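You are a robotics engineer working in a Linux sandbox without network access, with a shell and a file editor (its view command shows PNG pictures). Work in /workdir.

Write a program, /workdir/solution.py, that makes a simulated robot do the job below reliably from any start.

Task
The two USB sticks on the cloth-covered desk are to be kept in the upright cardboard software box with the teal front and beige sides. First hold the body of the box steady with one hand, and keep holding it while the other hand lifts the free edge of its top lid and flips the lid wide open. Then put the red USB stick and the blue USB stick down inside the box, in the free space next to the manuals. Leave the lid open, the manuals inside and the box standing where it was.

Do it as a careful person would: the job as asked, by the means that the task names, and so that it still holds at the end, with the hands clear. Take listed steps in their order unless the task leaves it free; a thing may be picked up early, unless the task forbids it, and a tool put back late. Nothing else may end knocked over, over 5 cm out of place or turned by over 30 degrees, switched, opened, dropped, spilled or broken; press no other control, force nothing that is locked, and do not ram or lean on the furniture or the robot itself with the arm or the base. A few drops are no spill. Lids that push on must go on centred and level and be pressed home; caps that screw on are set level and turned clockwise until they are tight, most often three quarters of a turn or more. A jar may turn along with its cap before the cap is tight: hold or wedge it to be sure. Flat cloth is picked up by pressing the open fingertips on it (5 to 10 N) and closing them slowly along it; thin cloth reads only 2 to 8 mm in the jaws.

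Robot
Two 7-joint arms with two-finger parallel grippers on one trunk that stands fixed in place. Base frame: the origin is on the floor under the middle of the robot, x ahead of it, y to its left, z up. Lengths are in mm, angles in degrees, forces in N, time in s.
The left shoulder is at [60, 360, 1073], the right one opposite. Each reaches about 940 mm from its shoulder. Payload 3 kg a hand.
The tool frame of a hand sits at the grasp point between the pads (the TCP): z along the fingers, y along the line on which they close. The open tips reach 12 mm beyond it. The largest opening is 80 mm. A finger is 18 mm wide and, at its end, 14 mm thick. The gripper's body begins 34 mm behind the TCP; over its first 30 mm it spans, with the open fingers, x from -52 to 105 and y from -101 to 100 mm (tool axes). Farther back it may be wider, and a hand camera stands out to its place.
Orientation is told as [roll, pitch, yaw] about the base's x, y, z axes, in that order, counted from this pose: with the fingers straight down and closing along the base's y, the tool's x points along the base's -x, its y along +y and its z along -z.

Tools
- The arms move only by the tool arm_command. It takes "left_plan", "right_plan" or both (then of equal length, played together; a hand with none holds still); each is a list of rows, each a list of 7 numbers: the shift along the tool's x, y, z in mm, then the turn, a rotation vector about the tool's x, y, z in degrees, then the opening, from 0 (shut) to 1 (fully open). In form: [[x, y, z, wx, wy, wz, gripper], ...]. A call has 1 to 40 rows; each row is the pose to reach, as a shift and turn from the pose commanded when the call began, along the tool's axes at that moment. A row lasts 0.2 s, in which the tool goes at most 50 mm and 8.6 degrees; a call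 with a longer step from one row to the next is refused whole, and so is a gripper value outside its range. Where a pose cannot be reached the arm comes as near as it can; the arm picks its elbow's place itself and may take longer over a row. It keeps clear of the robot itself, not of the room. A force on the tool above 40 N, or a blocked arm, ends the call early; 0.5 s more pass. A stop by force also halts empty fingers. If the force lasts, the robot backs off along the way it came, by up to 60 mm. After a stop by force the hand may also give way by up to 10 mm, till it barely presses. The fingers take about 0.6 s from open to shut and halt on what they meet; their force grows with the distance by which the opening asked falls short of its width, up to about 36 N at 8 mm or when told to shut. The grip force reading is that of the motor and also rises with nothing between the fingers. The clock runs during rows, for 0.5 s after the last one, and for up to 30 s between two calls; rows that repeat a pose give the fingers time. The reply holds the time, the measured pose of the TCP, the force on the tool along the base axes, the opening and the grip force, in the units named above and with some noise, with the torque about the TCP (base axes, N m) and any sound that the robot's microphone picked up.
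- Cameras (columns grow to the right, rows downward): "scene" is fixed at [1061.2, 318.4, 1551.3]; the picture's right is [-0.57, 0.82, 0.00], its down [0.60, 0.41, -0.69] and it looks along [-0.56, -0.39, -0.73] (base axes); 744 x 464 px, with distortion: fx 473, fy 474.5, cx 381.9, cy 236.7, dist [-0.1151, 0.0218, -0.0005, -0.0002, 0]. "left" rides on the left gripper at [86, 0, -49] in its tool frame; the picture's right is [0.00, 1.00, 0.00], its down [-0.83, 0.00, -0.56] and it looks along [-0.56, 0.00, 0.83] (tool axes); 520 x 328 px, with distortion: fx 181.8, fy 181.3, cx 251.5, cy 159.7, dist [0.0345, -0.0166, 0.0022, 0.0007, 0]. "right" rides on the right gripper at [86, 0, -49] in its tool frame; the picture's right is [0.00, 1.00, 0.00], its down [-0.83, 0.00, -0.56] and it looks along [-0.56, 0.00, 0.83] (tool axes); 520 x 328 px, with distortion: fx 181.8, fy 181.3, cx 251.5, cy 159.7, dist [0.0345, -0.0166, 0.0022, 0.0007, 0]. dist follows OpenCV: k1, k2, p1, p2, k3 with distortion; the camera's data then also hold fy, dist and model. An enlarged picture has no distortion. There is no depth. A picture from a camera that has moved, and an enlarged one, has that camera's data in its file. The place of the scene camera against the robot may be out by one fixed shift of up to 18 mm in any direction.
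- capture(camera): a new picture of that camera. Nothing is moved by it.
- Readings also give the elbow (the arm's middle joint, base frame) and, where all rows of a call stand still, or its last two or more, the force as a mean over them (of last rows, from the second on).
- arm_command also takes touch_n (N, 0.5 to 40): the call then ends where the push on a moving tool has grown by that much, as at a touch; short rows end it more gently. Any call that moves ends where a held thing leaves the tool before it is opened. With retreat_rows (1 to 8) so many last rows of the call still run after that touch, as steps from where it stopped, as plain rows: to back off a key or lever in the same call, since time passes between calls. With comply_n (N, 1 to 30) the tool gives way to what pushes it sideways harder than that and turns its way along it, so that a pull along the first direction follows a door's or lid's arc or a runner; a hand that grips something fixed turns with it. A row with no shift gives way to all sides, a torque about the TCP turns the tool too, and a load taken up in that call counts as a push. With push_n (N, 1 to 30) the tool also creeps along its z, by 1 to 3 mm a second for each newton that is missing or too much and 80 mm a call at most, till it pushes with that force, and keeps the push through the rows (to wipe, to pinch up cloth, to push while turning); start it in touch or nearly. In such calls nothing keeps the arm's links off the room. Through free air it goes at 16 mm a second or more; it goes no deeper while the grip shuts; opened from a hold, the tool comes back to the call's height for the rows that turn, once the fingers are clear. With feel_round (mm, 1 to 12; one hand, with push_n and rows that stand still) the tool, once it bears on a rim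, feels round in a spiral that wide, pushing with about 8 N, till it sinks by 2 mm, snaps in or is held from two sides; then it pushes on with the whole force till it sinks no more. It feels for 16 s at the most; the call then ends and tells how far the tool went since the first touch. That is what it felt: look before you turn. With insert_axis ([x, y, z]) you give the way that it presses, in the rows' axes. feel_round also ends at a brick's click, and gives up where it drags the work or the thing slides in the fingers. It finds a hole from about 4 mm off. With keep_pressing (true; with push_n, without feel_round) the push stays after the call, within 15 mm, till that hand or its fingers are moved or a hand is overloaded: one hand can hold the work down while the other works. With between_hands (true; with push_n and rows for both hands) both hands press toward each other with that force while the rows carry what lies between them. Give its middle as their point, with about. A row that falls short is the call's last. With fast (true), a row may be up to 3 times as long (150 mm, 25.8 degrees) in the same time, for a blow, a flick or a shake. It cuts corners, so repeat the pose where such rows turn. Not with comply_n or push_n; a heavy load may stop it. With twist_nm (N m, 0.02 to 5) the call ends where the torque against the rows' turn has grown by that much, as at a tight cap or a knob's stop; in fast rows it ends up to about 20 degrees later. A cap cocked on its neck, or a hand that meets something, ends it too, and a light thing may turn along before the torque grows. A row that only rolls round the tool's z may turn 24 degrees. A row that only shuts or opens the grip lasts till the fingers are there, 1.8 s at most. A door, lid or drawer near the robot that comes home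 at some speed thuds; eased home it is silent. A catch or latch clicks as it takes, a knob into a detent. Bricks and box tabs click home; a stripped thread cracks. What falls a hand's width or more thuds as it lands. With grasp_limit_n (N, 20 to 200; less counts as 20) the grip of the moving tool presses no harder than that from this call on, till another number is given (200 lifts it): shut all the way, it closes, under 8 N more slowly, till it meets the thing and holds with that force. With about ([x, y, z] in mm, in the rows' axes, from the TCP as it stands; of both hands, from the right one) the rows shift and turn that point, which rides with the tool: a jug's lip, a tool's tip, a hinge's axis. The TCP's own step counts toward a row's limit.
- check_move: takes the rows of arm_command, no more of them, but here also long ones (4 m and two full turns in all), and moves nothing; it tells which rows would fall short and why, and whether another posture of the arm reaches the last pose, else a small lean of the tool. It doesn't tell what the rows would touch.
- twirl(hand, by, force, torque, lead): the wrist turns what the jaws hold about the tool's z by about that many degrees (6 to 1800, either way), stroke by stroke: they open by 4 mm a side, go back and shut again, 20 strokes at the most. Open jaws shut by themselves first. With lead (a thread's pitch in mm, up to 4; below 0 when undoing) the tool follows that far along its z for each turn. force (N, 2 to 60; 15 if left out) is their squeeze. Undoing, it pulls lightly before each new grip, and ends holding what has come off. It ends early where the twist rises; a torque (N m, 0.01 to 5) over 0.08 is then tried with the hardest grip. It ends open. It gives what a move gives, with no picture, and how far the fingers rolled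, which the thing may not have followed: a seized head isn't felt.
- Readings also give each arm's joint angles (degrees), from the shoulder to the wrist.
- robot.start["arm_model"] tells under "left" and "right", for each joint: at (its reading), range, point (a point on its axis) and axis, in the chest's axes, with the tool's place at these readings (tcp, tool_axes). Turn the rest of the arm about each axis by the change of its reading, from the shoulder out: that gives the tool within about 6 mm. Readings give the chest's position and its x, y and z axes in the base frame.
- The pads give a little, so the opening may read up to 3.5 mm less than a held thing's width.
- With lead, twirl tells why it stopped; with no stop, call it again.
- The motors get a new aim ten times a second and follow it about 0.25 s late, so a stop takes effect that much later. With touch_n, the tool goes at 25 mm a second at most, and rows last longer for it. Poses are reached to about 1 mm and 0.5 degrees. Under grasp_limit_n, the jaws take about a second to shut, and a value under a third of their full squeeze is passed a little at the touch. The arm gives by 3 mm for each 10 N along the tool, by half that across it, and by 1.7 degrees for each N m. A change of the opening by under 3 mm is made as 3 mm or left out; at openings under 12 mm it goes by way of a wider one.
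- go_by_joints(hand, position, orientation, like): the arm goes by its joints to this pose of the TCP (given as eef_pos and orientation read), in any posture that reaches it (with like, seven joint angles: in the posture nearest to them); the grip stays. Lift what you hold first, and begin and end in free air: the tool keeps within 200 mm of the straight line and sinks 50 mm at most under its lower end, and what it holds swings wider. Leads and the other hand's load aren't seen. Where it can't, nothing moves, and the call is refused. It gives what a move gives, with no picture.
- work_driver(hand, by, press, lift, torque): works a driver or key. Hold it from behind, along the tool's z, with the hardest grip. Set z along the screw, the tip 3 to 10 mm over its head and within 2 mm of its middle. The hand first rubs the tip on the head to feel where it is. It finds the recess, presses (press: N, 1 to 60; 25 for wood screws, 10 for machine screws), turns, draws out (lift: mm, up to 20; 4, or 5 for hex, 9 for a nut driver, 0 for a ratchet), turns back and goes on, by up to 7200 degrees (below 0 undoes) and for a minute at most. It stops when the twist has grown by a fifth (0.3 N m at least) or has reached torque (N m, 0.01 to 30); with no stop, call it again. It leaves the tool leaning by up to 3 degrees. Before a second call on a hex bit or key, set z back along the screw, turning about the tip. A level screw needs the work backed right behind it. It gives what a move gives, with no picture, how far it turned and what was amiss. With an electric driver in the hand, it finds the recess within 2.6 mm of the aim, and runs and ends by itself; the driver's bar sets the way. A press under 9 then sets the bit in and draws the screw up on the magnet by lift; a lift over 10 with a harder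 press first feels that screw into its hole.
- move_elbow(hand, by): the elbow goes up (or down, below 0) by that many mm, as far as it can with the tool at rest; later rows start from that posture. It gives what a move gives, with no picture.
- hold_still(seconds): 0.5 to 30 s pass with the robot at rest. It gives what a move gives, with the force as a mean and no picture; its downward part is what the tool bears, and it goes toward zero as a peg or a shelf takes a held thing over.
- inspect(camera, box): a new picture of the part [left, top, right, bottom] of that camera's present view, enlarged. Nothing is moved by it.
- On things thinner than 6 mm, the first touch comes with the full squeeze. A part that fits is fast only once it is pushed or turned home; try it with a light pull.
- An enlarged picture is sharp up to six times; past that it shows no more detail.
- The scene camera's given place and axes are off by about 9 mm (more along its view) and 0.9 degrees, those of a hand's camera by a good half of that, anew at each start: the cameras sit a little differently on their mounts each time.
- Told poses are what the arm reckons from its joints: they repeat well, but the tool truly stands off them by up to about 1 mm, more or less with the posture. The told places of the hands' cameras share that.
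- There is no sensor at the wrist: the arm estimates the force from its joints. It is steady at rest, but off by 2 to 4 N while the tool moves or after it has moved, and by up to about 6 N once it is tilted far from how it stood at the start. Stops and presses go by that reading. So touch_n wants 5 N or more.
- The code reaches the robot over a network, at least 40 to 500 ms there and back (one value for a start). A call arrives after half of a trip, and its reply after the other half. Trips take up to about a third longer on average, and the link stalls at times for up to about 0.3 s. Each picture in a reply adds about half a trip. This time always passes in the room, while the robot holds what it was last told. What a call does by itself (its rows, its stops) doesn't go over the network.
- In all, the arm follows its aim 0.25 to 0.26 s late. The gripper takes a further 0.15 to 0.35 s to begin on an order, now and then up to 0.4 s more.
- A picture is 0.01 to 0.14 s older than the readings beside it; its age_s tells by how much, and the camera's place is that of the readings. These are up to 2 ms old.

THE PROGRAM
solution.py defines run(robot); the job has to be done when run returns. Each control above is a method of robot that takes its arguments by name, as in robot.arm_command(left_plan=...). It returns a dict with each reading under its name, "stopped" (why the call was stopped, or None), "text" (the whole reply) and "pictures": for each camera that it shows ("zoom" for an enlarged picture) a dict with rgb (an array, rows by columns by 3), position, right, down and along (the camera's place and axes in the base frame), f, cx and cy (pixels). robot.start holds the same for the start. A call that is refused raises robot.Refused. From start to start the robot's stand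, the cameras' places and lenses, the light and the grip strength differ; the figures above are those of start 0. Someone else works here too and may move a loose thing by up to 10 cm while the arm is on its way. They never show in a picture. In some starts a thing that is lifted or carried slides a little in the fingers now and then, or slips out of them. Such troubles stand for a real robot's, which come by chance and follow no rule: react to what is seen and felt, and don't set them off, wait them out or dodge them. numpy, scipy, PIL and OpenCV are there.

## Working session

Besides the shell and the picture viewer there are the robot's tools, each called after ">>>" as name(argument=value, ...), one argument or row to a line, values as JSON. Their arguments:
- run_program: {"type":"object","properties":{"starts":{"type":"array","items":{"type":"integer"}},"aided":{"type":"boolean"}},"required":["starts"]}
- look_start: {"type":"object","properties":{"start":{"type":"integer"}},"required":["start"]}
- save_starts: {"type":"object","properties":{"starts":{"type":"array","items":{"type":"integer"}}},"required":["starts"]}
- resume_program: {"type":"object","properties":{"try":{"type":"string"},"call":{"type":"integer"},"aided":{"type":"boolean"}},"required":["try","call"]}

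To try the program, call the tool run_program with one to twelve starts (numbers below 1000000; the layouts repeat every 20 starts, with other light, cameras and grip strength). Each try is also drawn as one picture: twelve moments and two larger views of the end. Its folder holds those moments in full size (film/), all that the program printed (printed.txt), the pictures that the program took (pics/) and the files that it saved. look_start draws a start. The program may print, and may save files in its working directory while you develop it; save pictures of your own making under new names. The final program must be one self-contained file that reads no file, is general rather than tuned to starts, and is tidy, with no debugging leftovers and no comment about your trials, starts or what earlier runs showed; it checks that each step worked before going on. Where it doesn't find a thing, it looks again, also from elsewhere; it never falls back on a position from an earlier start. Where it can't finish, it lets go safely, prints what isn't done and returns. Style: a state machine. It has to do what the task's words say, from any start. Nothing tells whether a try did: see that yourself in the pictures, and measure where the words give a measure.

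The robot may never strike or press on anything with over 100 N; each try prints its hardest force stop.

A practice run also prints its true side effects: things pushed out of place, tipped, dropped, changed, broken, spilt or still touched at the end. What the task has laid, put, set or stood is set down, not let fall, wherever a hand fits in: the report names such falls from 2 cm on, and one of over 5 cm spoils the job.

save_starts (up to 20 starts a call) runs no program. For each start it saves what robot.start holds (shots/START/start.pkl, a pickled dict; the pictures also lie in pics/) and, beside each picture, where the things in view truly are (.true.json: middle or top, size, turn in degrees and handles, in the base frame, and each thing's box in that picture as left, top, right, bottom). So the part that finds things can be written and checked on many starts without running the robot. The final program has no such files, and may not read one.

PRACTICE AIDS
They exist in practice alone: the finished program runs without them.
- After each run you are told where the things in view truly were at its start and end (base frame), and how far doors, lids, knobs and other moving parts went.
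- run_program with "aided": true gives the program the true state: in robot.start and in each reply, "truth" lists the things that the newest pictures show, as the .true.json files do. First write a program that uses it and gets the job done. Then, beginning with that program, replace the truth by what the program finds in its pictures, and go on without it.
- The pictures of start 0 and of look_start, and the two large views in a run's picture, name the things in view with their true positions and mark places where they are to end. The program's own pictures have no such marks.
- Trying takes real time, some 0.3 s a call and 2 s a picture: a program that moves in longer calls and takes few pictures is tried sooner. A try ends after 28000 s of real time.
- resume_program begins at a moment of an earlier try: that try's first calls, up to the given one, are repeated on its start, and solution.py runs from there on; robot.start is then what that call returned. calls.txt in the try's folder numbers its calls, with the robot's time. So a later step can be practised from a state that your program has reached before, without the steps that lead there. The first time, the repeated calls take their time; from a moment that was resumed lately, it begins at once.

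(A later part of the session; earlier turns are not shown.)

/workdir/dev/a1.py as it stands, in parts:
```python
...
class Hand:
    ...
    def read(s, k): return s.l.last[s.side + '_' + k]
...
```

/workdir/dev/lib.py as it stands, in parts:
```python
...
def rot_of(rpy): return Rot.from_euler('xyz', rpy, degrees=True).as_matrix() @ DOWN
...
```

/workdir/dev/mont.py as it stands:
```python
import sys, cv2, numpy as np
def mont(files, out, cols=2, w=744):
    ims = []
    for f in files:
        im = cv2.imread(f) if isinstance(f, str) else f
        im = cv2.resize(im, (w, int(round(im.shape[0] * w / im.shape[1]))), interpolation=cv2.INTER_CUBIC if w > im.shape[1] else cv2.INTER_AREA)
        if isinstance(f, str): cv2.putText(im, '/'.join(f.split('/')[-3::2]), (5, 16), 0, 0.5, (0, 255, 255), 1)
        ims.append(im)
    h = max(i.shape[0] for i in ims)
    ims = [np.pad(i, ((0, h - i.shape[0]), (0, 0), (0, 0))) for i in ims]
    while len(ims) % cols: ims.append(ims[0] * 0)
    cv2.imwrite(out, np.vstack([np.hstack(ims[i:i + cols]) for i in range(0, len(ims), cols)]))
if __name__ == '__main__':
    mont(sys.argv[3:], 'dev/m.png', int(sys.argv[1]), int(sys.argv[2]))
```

```bash
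cd /workdir; ls runs/008_start3; sed -E -e "s/ q \[[^]]*\]//" runs/008_start3/printed.txt | cut -c1-220 | head -90
```

```text
calls.txt
data.pkl
film
film.png
pics
printed.txt
solution.py
swing t=4.9 right [ 699.6 -249.1 1086.6] err [-0.4 -0.1 -0.4] [0.0, 0.1, 180.0] F [-2.0, -0.8, -0.6] open 79.9 0.0  
swing t=8.2 left [ 540.  -199.1  991.7] err [-0.5 -0.1 -0.3] [-54.9, 89.7, 125.1] F [-0.2, -2.1, 1.1] open 79.9 0.0  
go t=9.9 left [ 579.6 -239.1  871.6] err [-0.9 -0.1 -0.4] [-18.6, 89.9, 161.5] F [-0.8, 0.4, 1.3] open 79.9 0.0  
go t=13.4 left [ 650.1 -239.1  862.2] err [-0.4 -0.1  0.2] [-28.5, 89.8, 151.5] F [-0.2, -1.7, 1.6] open 79.9 0.1  
grip t=16.6 left [ 650.2 -239.   862.4] err [-0.3  0.   0.4] [-29.1, 89.8, 151.0] F [-0.1, -1.5, 1.7] open 56.9 18.0  
go t=18.0 right [ 694.5 -244.2  967.3] err [-0.5 -0.  -0.2] [-5.1, 0.0, -179.9] F [-1.3, -1.0, 0.5] open 79.9 0.1  
go t=19.2 right [ 695.3 -244.4  937.6] err [ 0.3 -0.2  0.1] [-5.0, 0.0, -179.9] F [-1.4, -1.2, 0.8] open 79.9 0.2  
touch t=22.3 right [ 695.3 -252.   937.5] err [0.3 2.2 0. ] [-5.0, 0.0, -180.0] F [-1.5, 1.1, -0.1] open 79.9 0.1 STOP stopped in row 10 (right hand): the force on the tool changed by as much as was asked; the commanded 
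    t=22.3 left [ 650.2 -239.8  862.4] err [-0.3 -0.8  0.4] [-64.7, 89.5, 115.2] F [0.2, -2.7, 2.3] open 56.9 17.9 STOP stopped in row 10 (right hand): the force on the tool changed by as much as was asked; the commanded
radius 56.19641089466046
      CHANGE software box lid [700.0, -240.0, 937.0] -> {'centre': [700.0, -247.0, 955.0], 'now': 38.1}
go t=27.7 right [ 694.8 -265.   973.6] err [-0.2  0.1 -0. ] [-5.1, 0.0, -179.9] F [-0.8, 1.0, 0.3] open 79.9 0.1  
    t=27.7 left [ 650.3 -240.   862.4] err [-0.2 -1.   0.4] [-67.5, 89.4, 112.3] F [0.2, -3.0, 1.8] open 57.1 17.6  
      CHANGE software box lid [700.0, -247.0, 955.0] -> {'centre': [700.0, -297.0, 945.0], 'now': 163.5}
go t=31.7 right [ 695.1 -354.6  960.3] err [ 0.1 -0.1 -0. ] [-5.0, -0.1, -179.9] F [-0.1, 0.0, -0.2] open 79.9 0.1  
go t=33.3 right [ 679.2 -257.  1067.7] err [-0.8  0.   0.7] [0.1, 0.1, -179.9] F [-1.5, -1.8, -1.6] open 79.9 0.1  
go t=35.5 left [ 650.2 -239.9  862.4] err [-0.3 -0.9  0.4] [-61.3, 89.6, 118.7] F [-2.0, -1.7, 1.7] open 79.9 0.0  
go t=37.6 left [ 550.5 -140.1  993.2] err [ 0.  -1.1  1.2] [-56.0, 89.5, 123.9] F [-1.2, 0.1, -0.1] open 79.9 0.1  
go t=40.5 right [ 639.6 -487.9 1137.1] err [-0.4  1.1  0.1] [0.0, 0.1, -179.8] F [-0.1, -1.8, -0.2] open 79.9 0.2  
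swing t=43.5 left [777.3  19.7 925.9] err [ 0.3 -0.3 -0.1] [7.0, 31.6, -176.5] F [-0.4, -1.1, 0.6] open 79.9 0.1  
go t=45.0 left [821.5   0.3 826. ] err [-0.5  0.3  0. ] [7.3, 31.8, -176.1] F [0.4, -1.2, 0.6] open 52.3 0.0  
go t=46.0 left [846.8  -0.3 786.2] err [-0.2 -0.3  0.2] [7.2, 31.7, -176.2] F [0.7, -1.3, 1.2] open 48.2 0.1  
go t=47.8 left [847.   -0.3 769.3] err [ 0.  -0.3  7.3] [7.1, 31.8, -176.2] F [-0.4, -0.9, 1.7] open 48.2 0.0 STOP stopped in row 3 (left hand): the force on the tool changed by as much as was asked; the commanded pose n
go t=48.6 left [847.1  -0.2 770.5] err [ 0.1  0.1 -0.3] [7.2, 31.8, -176.2] F [0.0, -1.4, 1.0] open 48.2 0.0  
grip t=51.0 left [847.1  -0.3 770.7] err [ 0.1  0.  -0.1] [7.2, 31.8, -176.1] F [0.1, -1.4, 1.0] open 18.0 34.2  
      in hand [ 6.9 -0.9 22.8] -88.0 90
      CHANGE red [865.0, -1.0, 755.0] -> {'centre': [807.0, -9.0, 757.0], 'yaw': -79.0, 'tilt': 84}
go t=52.7 left [797.    0.7 859.8] err [ 0.  1. -1.] [7.2, 31.8, -176.1] F [-0.7, -0.6, 0.0] open 0.0 25.7 STOP stopped in row 5 (left hand): the held thing left the tool; the commanded pose is now the measured one 
      in hand [-46.3  -1.3  92.8] -79.0 84
go t=54.2 left [796.9   1.  859.8] err [-0.1  0.3  0. ] [7.2, 31.8, -176.1] F [-0.4, 0.5, 0.5] open 79.4 0.1  
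swing t=55.6 left [719.4   7.2 928.6] err [ 0.1 -0.4  0.6] [7.0, 32.0, -165.3] F [-1.0, -1.7, 0.4] open 79.4 0.0  
go t=57.0 left [764.2 -12.5 827.7] err [-0.1 -0.1 -0.3] [6.9, 31.7, -165.3] F [-1.4, -0.8, -1.0] open 48.5 0.1  
      CHANGE red [807.0, -9.0, 757.0] -> {'centre': [839.0, -60.0, 755.0], 'yaw': -82.0, 'tilt': 90}
go t=58.1 left [789.  -12.4 789.1] err [-0.3  0.   1.1] [7.0, 31.7, -165.2] F [-2.5, -0.6, 1.0] open 48.5 0.2  
go t=61.0 left [812.2 -49.4 772.8] err [-9.  13.1 10.8] [7.3, 31.9, -167.4] F [-0.8, -2.1, 1.9] open 48.5 0.0 STOP stopped in row 6 (left hand): the force on the tool changed by as much as was asked; the commanded pose n
go t=61.8 left [812.2 -49.4 774. ] err [ 0.   0.  -0.3] [7.2, 31.9, -168.0] F [-1.5, -1.4, 0.1] open 48.5 0.0  
grip t=64.2 left [812.3 -49.4 774.5] err [0.1 0.  0.2] [7.2, 31.9, -167.9] F [-1.2, -1.8, 2.7] open 0.0 24.9  
      in hand [11.8 11.5 32. ] -81.0 90
go t=65.9 left [762.  -49.6 863.8] err [-0.2 -0.2 -0.5] [7.2, 31.9, -168.0] F [-0.1, -0.3, 1.1] open 0.0 25.4  
      in hand [  6.4   8.9 134.3] -81.0 90
go t=68.2 left [762.2 -49.3 864.2] err [ 0.   0.1 -0.1] [7.2, 31.9, -168.0] F [0.1, -1.0, 0.3] open 79.9 0.2  
swing t=69.2 left [752.5 -41.4 926.6] err [-0.7  0.4  0.6] [7.2, 31.9, -167.5] F [0.1, -1.2, 0.2] open 79.9 0.1  
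go t=70.7 left [797.9 -61.6 826. ] err [-0.3  0.2  0. ] [7.2, 31.8, -167.0] F [-1.0, -0.4, -0.9] open 48.0 0.0  
go t=71.9 left [823.  -62.2 785.7] err [-0.2 -0.4 -0.3] [7.1, 31.8, -167.0] F [-0.1, -0.5, 0.5] open 48.0 0.0  
go t=73.4 left [824.  -61.2 779.5] err [ 0.8  0.6 17.5] [7.6, 31.9, -166.5] F [1.7, -0.7, 1.9] open 48.0 0.2 STOP stopped in row 3 (left hand): the force on the tool changed by as much as was asked; the commanded pose no
go t=74.2 left [823.2 -61.4 781.1] err [-0.8 -0.2  0.1] [6.6, 31.4, -167.6] F [3.0, -0.5, 1.7] open 48.0 0.0  
grip t=76.8 left [823.2 -61.9 781.2] err [-0.8 -0.7  0.2] [6.2, 31.6, -168.0] F [0.0, -0.6, 1.4] open 0.0 23.4  
      in hand [ 1.6 -2.6 31.7] -81.0 90
go t=78.6 left [773.5 -61.7 870.9] err [-0.5 -0.5 -0.1] [6.3, 31.7, -168.0] F [-0.7, 0.5, 0.1] open 0.0 23.7  
      in hand [ -4.2  -3.3 134. ] -81.0 90
go t=80.9 left [773.7 -61.8 870.9] err [-0.3 -0.6 -0.1] [6.2, 31.6, -168.0] F [-0.6, 0.7, -0.1] open 79.7 0.0  
go t=83.7 right [ 638.9 -257.3 1066.9] err [-1.1 -1.3 -0.1] [0.0, 0.1, -179.8] F [-1.6, 0.2, -0.3] open 79.9 0.1  
go t=86.7 right [ 640.1 -488.8 1137.5] err [0.1 0.2 0.5] [0.0, 0.1, -179.8] F [-1.1, -0.9, -1.3] open 79.9 0.0  
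swing t=89.6 left [537.1 200.3 925.6] err [ 0.1  0.3 -0.4] [0.1, 22.1, -179.8] F [0.0, -1.7, -0.9] open 79.7 0.1  
go t=90.9 left [581.9 180.  826.1] err [-0.1  0.   0.1] [0.0, 22.1, -179.8] F [-1.1, 0.1, 1.0] open 47.8 0.1  
go t=92.0 left [606.8 180.1 786. ] err [-0.2  0.1  0. ] [0.1, 22.0, -179.8] F [0.6, -0.8, 0.4] open 47.8 0.1  
go t=93.9 left [606.  180.1 764.9] err [-1.   0.1  2.9] [0.0, 22.0, -179.9] F [-1.1, -1.2, 2.2] open 47.8 0.0 STOP stopped in row 3 (left hand): the force on the tool changed by as much as was asked; the commanded pose n
go t=94.7 left [606.9 180.1 765.9] err [ 0.9  0.  -0.5] [0.1, 22.1, -179.9] F [-0.6, -0.9, 0.7] open 47.8 0.0  
grip t=97.1 left [606.8 180.  766.2] err [ 0.8 -0.1 -0.2] [0.1, 22.1, -179.8] F [1.0, -1.3, 0.6] open 18.0 33.9  
      in hand [12.6  0.  17.2] -90.0 90
      CHANGE blue [625.0, 180.0, 755.0] -> {'centre': [575.0, 181.0, 845.0], 'yaw': -90.0, 'tilt': 90}
go t=98.8 left [556.8 180.6 856.5] err [0.8 0.5 0.1] [0.1, 22.0, -179.9] F [-0.4, -1.5, -0.3] open 18.0 33.9  
      in hand [12.6 -0.4 17.5] -90.0 90
      CHANGE blue [575.0, 181.0, 845.0] -> {'centre': [694.0, -69.0, 965.0], 'yaw': -90.0, 'tilt': 90}
go t=101.1 left [675.8 -68.8 976.4] err [ 0.8  0.2 -0.6] [0.1, 22.0, -179.8] F [0.7, -0.2, 1.5] open 18.0 34.4  
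      in hand [12.6  0.2 17.4] -90.0 90
      CHANGE blue [694.0, -69.0, 965.0] -> {'centre': [675.0, -153.0, 1008.0], 'yaw': 0.0, 'tilt': 5}
swing t=104.5 left [ 675.2 -139.4 1027.3] err [ 0.2 -0.4  0.3] [0.3, -68.1, -90.1] F [0.8, 0.0, -0.5] open 18.0 34.0  
      in hand [12.8 -0.3 19.8] 0.0 5
      CHANGE blue [675.0, -153.0, 1008.0] -> {'centre': [675.0, -258.0, 993.0], 'yaw': 0.0, 'tilt': 5}
go t=106.6 left [ 675.5 -244.7 1012. ] err [0.5 1.3 0. ] [0.2, -68.0, -90.1] F [-1.1, 0.1, 0.5] open 18.0 34.0  
      in hand [12.6 -0.5 19.4] 0.0 5
      CHANGE blue [675.0, -258.0, 993.0] -> {'centre': [675.0, -257.0, 977.0], 'yaw': 0.0, 'tilt': 5}
go t=108.4 left [ 674.9 -243.7  996.3] err [-0.1  0.3 -0.7] [0.2, -68.0, -90.0] F [-0.2, 1.5, 2.1] open 18.0 33.8  
      CHANGE blue [675.0, -257.0, 977.0] -> {'centre': [675.0, -258.0, 936.0], 'yaw': 0.0, 'tilt': 5}
go t=110.7 left [ 674.7 -244.3  955.1] err [-0.3 -0.3  0.1] [0.2, -68.1, -90.0] F [0.1, 0.6, 1.0] open 18.0 33.7  
      in hand [12.6  0.2 19.8] 0.0 5
      CHANGE blue [675.0, -258.0, 936.0] -> {'centre': [675.0, -256.0, 831.0], 'yaw': 0.0, 'tilt': 9}
release t=113.2 left [ 674.7 -244.2  955. ] err [-0.3 -0.2  0. ] [0.2, -68.0, -90.1] F [0.3, 0.5, 0.9] open 40.1 0.0  thud
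go t=115.6 left [ 699.5   20.8 1057.1] err [-0.5 -0.2  0.1] [0.2, -68.0, -90.1] F [-0.6, -0.9, 0.7] open 40.1 0.0  
go t=118.3 right [ 639.6 -256.7 1066.6] err [-0.4 -0.7 -0.4] [0.0, 0.1, -179.8] F [-2.3, -2.1, -1.4] open 79.9 0.1  
```

View /workdir/runs/008_start3/film.png

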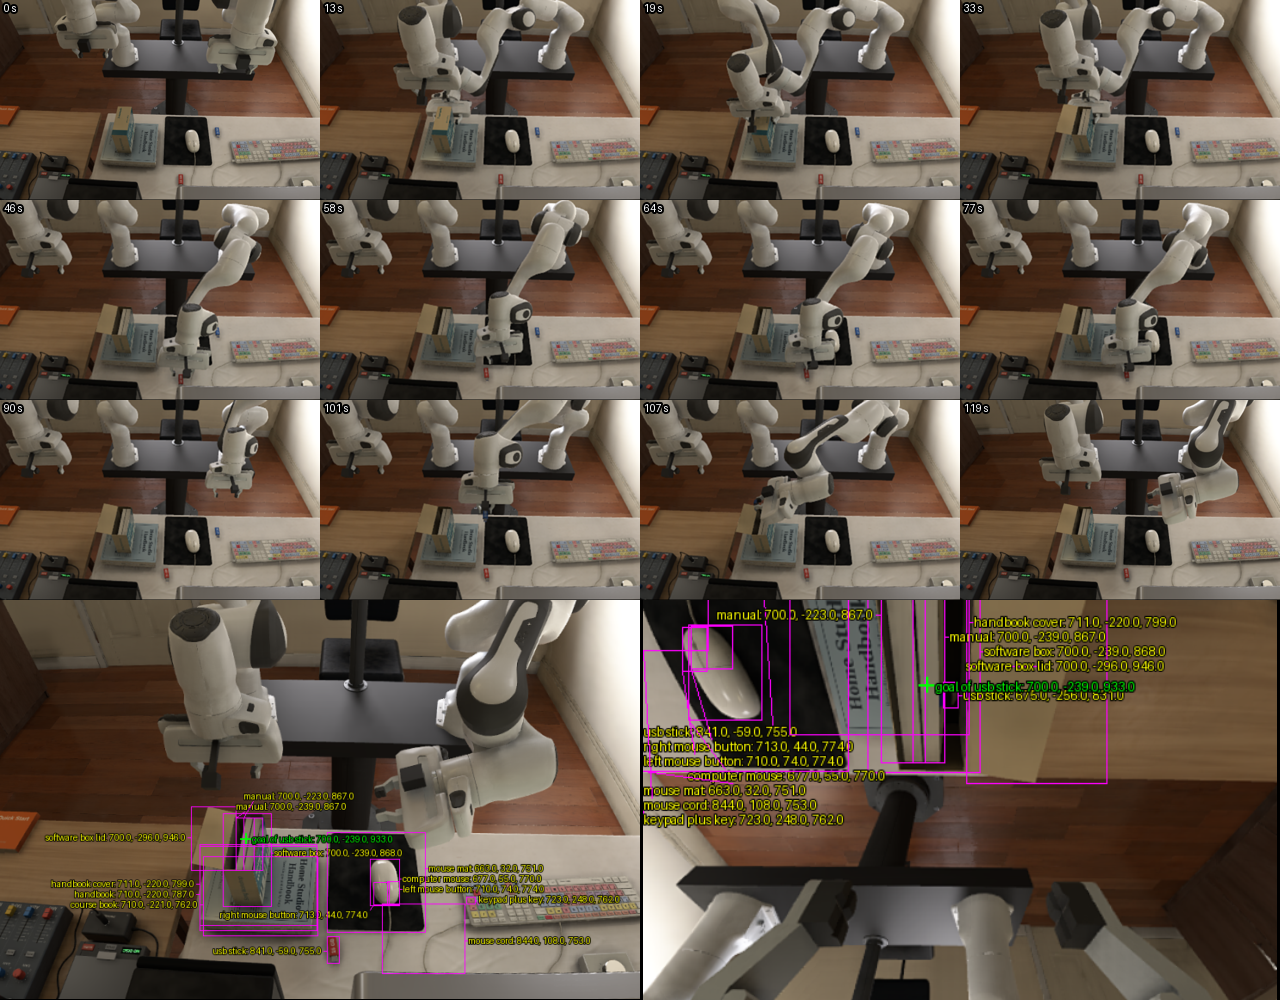

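```bash
cd /workdir; cat > dev/dm.py <<'EOF'
import sys, pickle, cv2, numpy as np
sys.path.insert(0,'/workdir/dev')
from mont import mont
def show(run, tags, cols=3, w=520, gain=None):
    ims=[]
    for r in run if isinstance(run,list) else [run]:
        D=pickle.load(open(f'/workdir/runs/{r}/data.pkl','rb'))['data']
        for i,d in enumerate(D):
            if tags is None or d['tag'] in tags or i in tags:
                im=d['cam']['rgb'][:,:,::-1].copy()
                if gain: im=np.clip(im*float(gain),0,255).astype(np.uint8)
                cv2.putText(im,f"{r} {i} {d['tag']} {d['side'][0]}",(5,16),0,0.5,(0,255,255),1); ims.append(im)
    mont(ims,'/workdir/dev/m.png',cols,w)
EOF
python3 -c "
import sys; sys.path.insert(0,'dev')
from dm import *
show('008_start3',['fingers','box_top','box_side','box_side_full','box_near','box_held','lid40','open','open_free','blue_near','blue_grip','blue_over','blue_check'])
"; python3 - <<'EOF'
exec(open('/workdir/dev/lib.py').read())
for p,o in (([824,-61.2,779.5],[7.6,31.9,-166.5]),([812.2,-49.4,772.8],[7.3,31.9,-167.4])):
    R=rot_of(o)
    for y in (-106,-120,-140,-160,-170): print(R.T@(np.array([806.5+(y+220)*0.017,y,800])-p))
    print()
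EOF
```

```text
[-10.9  43.7 -25.4]
[-13.9  57.4 -25.4]
[-18.1  76.9 -25.5]
[-22.4  96.4 -25.5]
[-24.5 106.2 -25.6]

[  0.8  58.  -24.4]
[ -2.   71.7 -24.4]
[ -6.   91.3 -24.4]
[-10.  110.9 -24.4]
[-12.  120.7 -24.4]
```

View /workdir/dev/m.png

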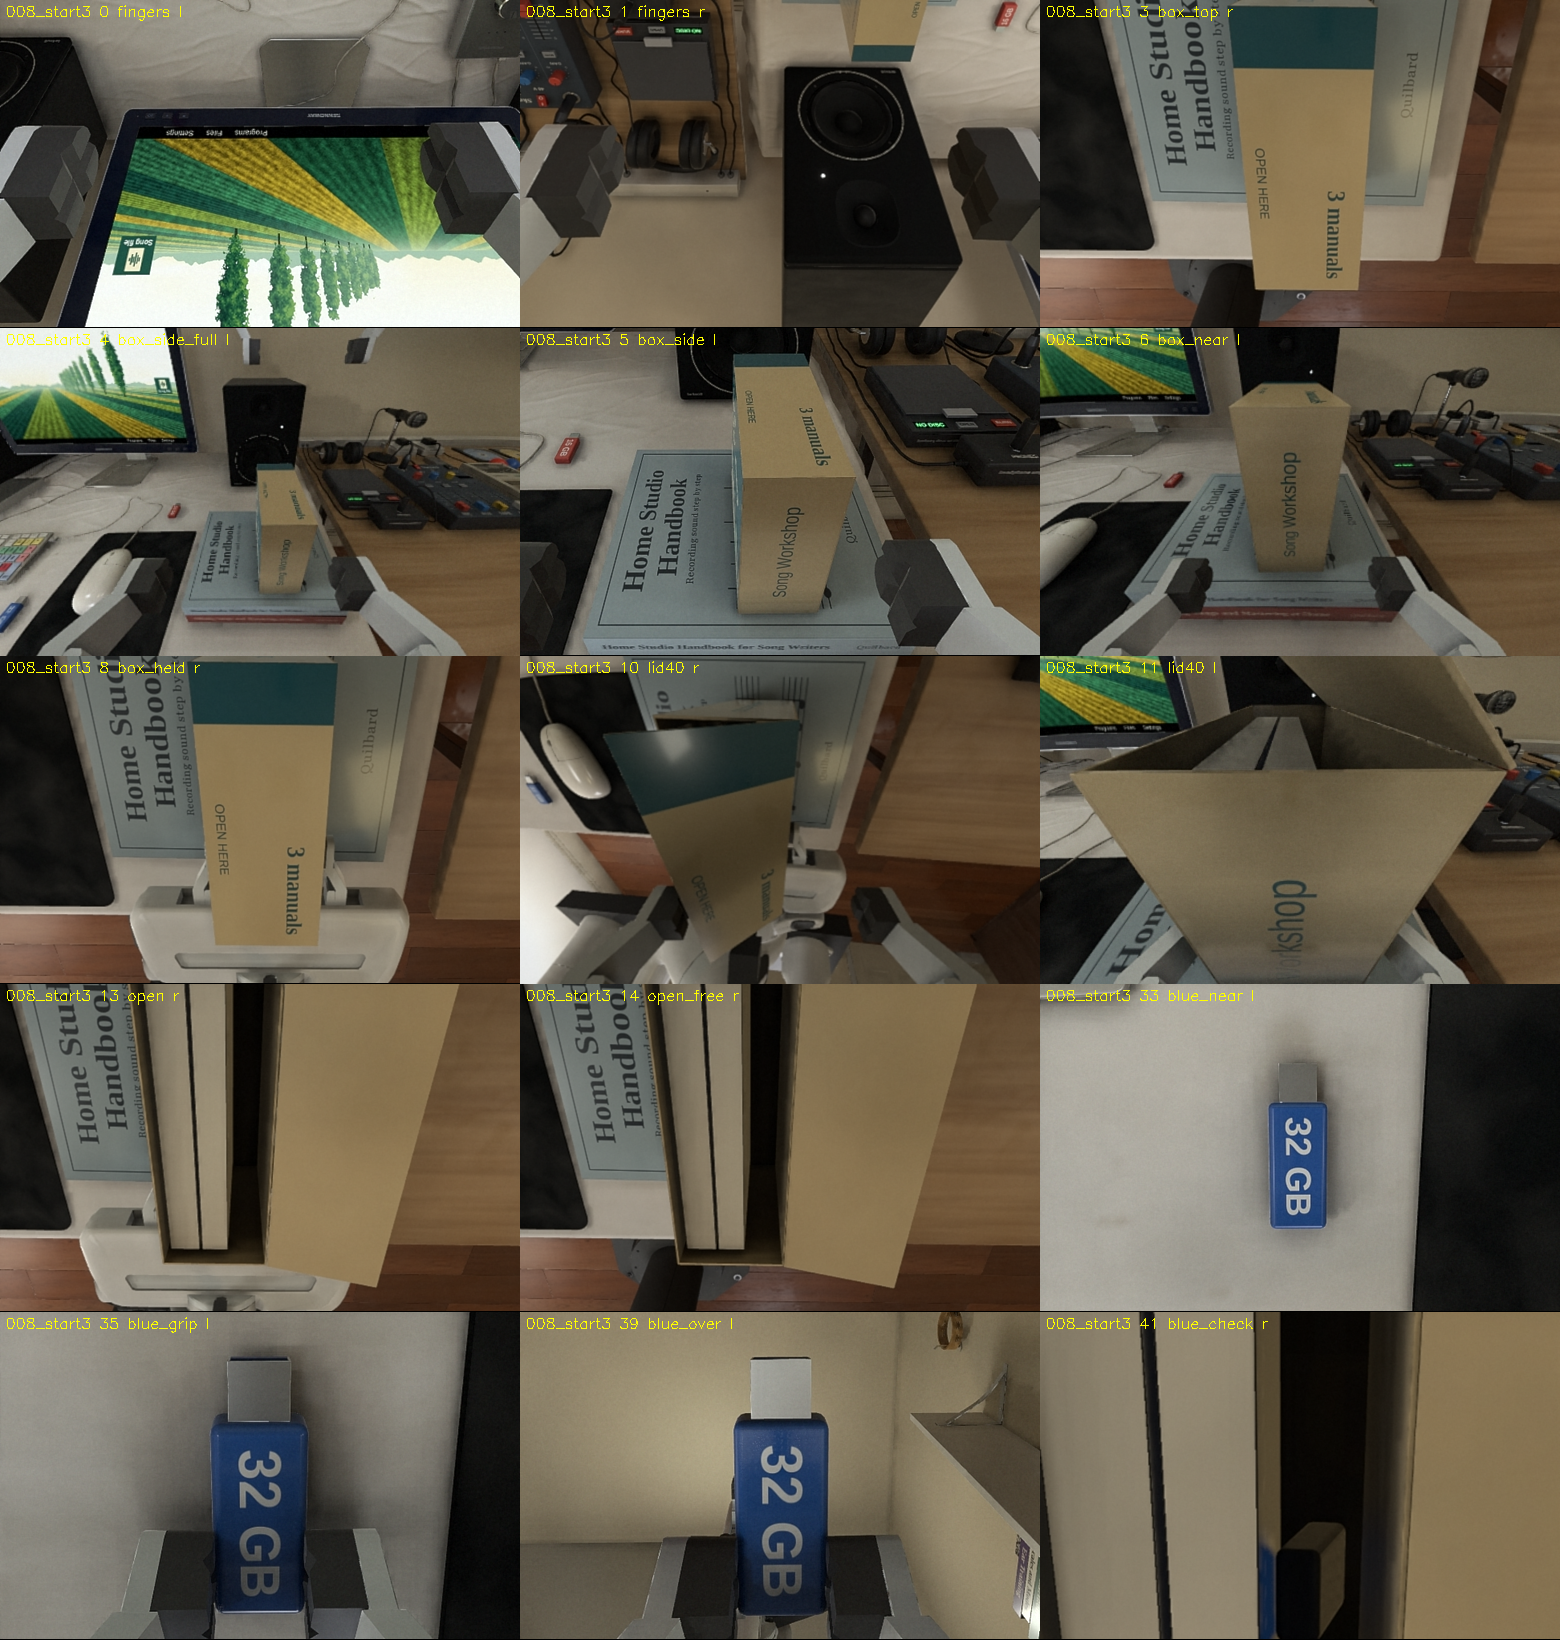

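```bash
cd /workdir; ls; ls dev runs; cat dev/lib.py
```

```text
dev
pics
runs
shots
solution.py
start0
dev:
a1.py
dm.py
e1.py
e2.py
e3.py
e4.py
e5.py
e6.py
k1.py
k2.py
k3.py
k4.py
lib.py
m.png
m0.png
m1.png
m2.png
m3.png
mont.py
pr.sh

runs:
002_start0
003_start0
004_start0
005_start0
006_start0
007_start0
008_start1
008_start3
import numpy as np, cv2, time
from scipy.spatial.transform import Rotation as Rot
np.set_printoptions(precision=1, suppress=True, linewidth=200)
DOWN = np.diag([-1.0, 1.0, -1.0])
def rot_of(rpy): return Rot.from_euler('xyz', rpy, degrees=True).as_matrix() @ DOWN
def rpy_of(R):
    M = R @ DOWN.T
    yaw = np.arctan2(M[1, 0], M[0, 0]); N = turn([0, 0, 1], -np.degrees(yaw)) @ M
    return np.degrees([np.arctan2(-N[1, 2], N[1, 1]), np.arctan2(-N[2, 0], N[0, 0]), yaw])
def turn(axis, deg):
    a = np.array(axis, float); return Rot.from_rotvec(a / np.linalg.norm(a) * np.radians(deg)).as_matrix()
def frame(z, y):
    z = np.array(z, float); z /= np.linalg.norm(z)
    y = np.array(y, float); y -= z * (y @ z); y /= np.linalg.norm(y)
    return np.column_stack([np.cross(y, z), y, z])
class Bot:
    def __init__(s, robot):
        s.r = robot; s.last = robot.start; s.grip = {h: min(1, robot.start[h + '_opening'] / 80) for h in ('left', 'right')}
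        s.n = 0
    def pose(s, h): return np.array(s.last[h + '_eef_pos'], float), rot_of(s.last[h + '_orientation'])
    def note(s, rep, tag=''):
        if 'left_eef_pos' in rep: s.last = rep
        return rep
    def show(s, tag, h):
        r = s.last
        print(tag, 't=%.1f' % r['time_s'], h, r[h + '_eef_pos'], r[h + '_orientation'], 'F', r[h + '_contact_force'], 'M', r[h+'_moment'], 'open', r[h + '_opening'], r[h + '_gripper_force'], 'q', r[h + '_joint angles'], 'STOP' if r['stopped'] else '', r['stopped'] or '')
    def rows(s, h, way, step=40, ang=7.5):
        p0, R0 = s.pose(h); p, R = p0, R0; out = []
        for w in way:
            q, Q = np.array(w[0], float), (R if w[1] is None else w[1])
            g = s.grip[h] if len(w) < 3 or w[2] is None else w[2]
            rv = Rot.from_matrix(R.T @ Q).as_rotvec()
            n = int(max(1, np.ceil(np.linalg.norm(q - p) / step), np.ceil(np.degrees(np.linalg.norm(rv)) / ang)))
            for i in range(1, n + 1):
                pi = p + (q - p) * i / n; Ri = R @ Rot.from_rotvec(rv * i / n).as_matrix()
                out.append([*(R0.T @ (pi - p0)), *np.degrees(Rot.from_matrix(R0.T @ Ri).as_rotvec()), g])
            p, R = q, Q; s.grip[h] = g
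        return [[float(v) for v in r] for r in out]
    def move(s, h, *way, step=40, ang=7.5, tag='move', **kw):
        rows = s.rows(h, way, step, ang)
        rep = s.note(s.r.arm_command(**{h + '_plan': rows}, **kw)); s.show(tag, h); return rep
    def joints(s, h, p, R, like=None):
        kw = {} if like is None else {'like': [float(v) for v in like]}
        rep = s.note(s.r.go_by_joints(hand=h, position=[float(v) for v in p], orientation=[float(v) for v in rpy_of(R)], **kw)); s.show('joints', h); return rep
def project(c, P):
    d = np.atleast_2d(P) - c['position']
    z = d @ c['along']; x = d @ c['right'] / z; y = d @ c['down'] / z
    k = c.get('dist')
    if k is not None:
        r2 = x * x + y * y; f = 1 + k[0] * r2 + k[1] * r2 ** 2 + k[4] * r2 ** 3
        x, y = x * f + 2 * k[2] * x * y + k[3] * (r2 + 2 * x * x), y * f + k[2] * (r2 + 2 * y * y) + 2 * k[3] * x * y
    return np.column_stack([c['cx'] + c['f'] * x, c['cy'] + c.get('fy', c['f']) * y])
class Arm:
    def __init__(s, start, h):
        m = start['arm_model'][h]; C = np.array(start['chest axes'], float).T; o = np.array(start['chest position'], float)
        s.q0 = np.array(m['at'], float); s.lo, s.hi = np.array(m['range'], float).T
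        s.pt = np.array(m['point'], float) @ C.T + o; s.ax = np.array(m['axis'], float) @ C.T
        s.ax /= np.linalg.norm(s.ax, axis=1)[:, None]
        s.p0 = C @ np.array(m['tcp'], float) + o; s.R0 = C @ np.array(m['tool_axes'], float).T
        s.K = [np.array([[0, -a[2], a[1]], [a[2], 0, -a[0]], [-a[1], a[0], 0]]) for a in s.ax]
    def fk(s, q):
        R, t = np.eye(3), np.zeros(3); P = np.zeros((7, 3)); A = np.zeros((7, 3))
        for i, d in enumerate(np.radians(q - s.q0)):
            P[i], A[i] = R @ s.pt[i] + t, R @ s.ax[i]
            E = np.eye(3) + np.sin(d) * s.K[i] + (1 - np.cos(d)) * s.K[i] @ s.K[i]
            t = t + R @ (s.pt[i] - E @ s.pt[i]); R = R @ E
        return R @ s.p0 + t, R @ s.R0, P, A
    def ik(s, p, R, q, n=80, pad=0, centre=0.0):
        q = np.array(q, float); mid = (s.lo + s.hi) / 2; half = (s.hi - s.lo) / 2
        for it in range(n):
            x, X, P, A = s.fk(q)
            e = np.r_[p - x, 300 * cv2.Rodrigues(R @ X.T)[0].ravel()]
            if np.linalg.norm(e) < 0.3 and (centre == 0 or it > n // 2): break
            J = np.vstack([np.cross(A, x - P).T, 300 * A.T])
            Ji = J.T @ np.linalg.inv(J @ J.T + 25 * np.eye(6))
            d = np.degrees(Ji @ e)
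            if centre and it < n // 2: d += (np.eye(7) - Ji @ J) @ (-centre * ((q - mid) / half) ** 5)
            d *= min(1, 15 / (np.abs(d).max() + 1e-9))
            q = np.clip(q + d, s.lo + pad, s.hi - pad)
        return q, float(np.linalg.norm(e))
    def margin(s, q): return float(np.minimum(q - s.lo, s.hi - q).min())
def truth(rep, name):
    return [t for t in rep.get('truth', []) if t['name'] == name]
def zoom(robot, cam, P, half, c=None):
    c = c or robot.capture(camera=cam)['pictures'][cam]
    u = project(c, P)[0]; H, W = c['rgb'].shape[:2]; hh = half * H / W
    u = np.clip(u, [half, hh], [W - half, H - hh])
    return robot.inspect(camera=cam, box=[int(u[0] - half), int(u[1] - hh), int(u[0] + half), int(u[1] + hh)])
```

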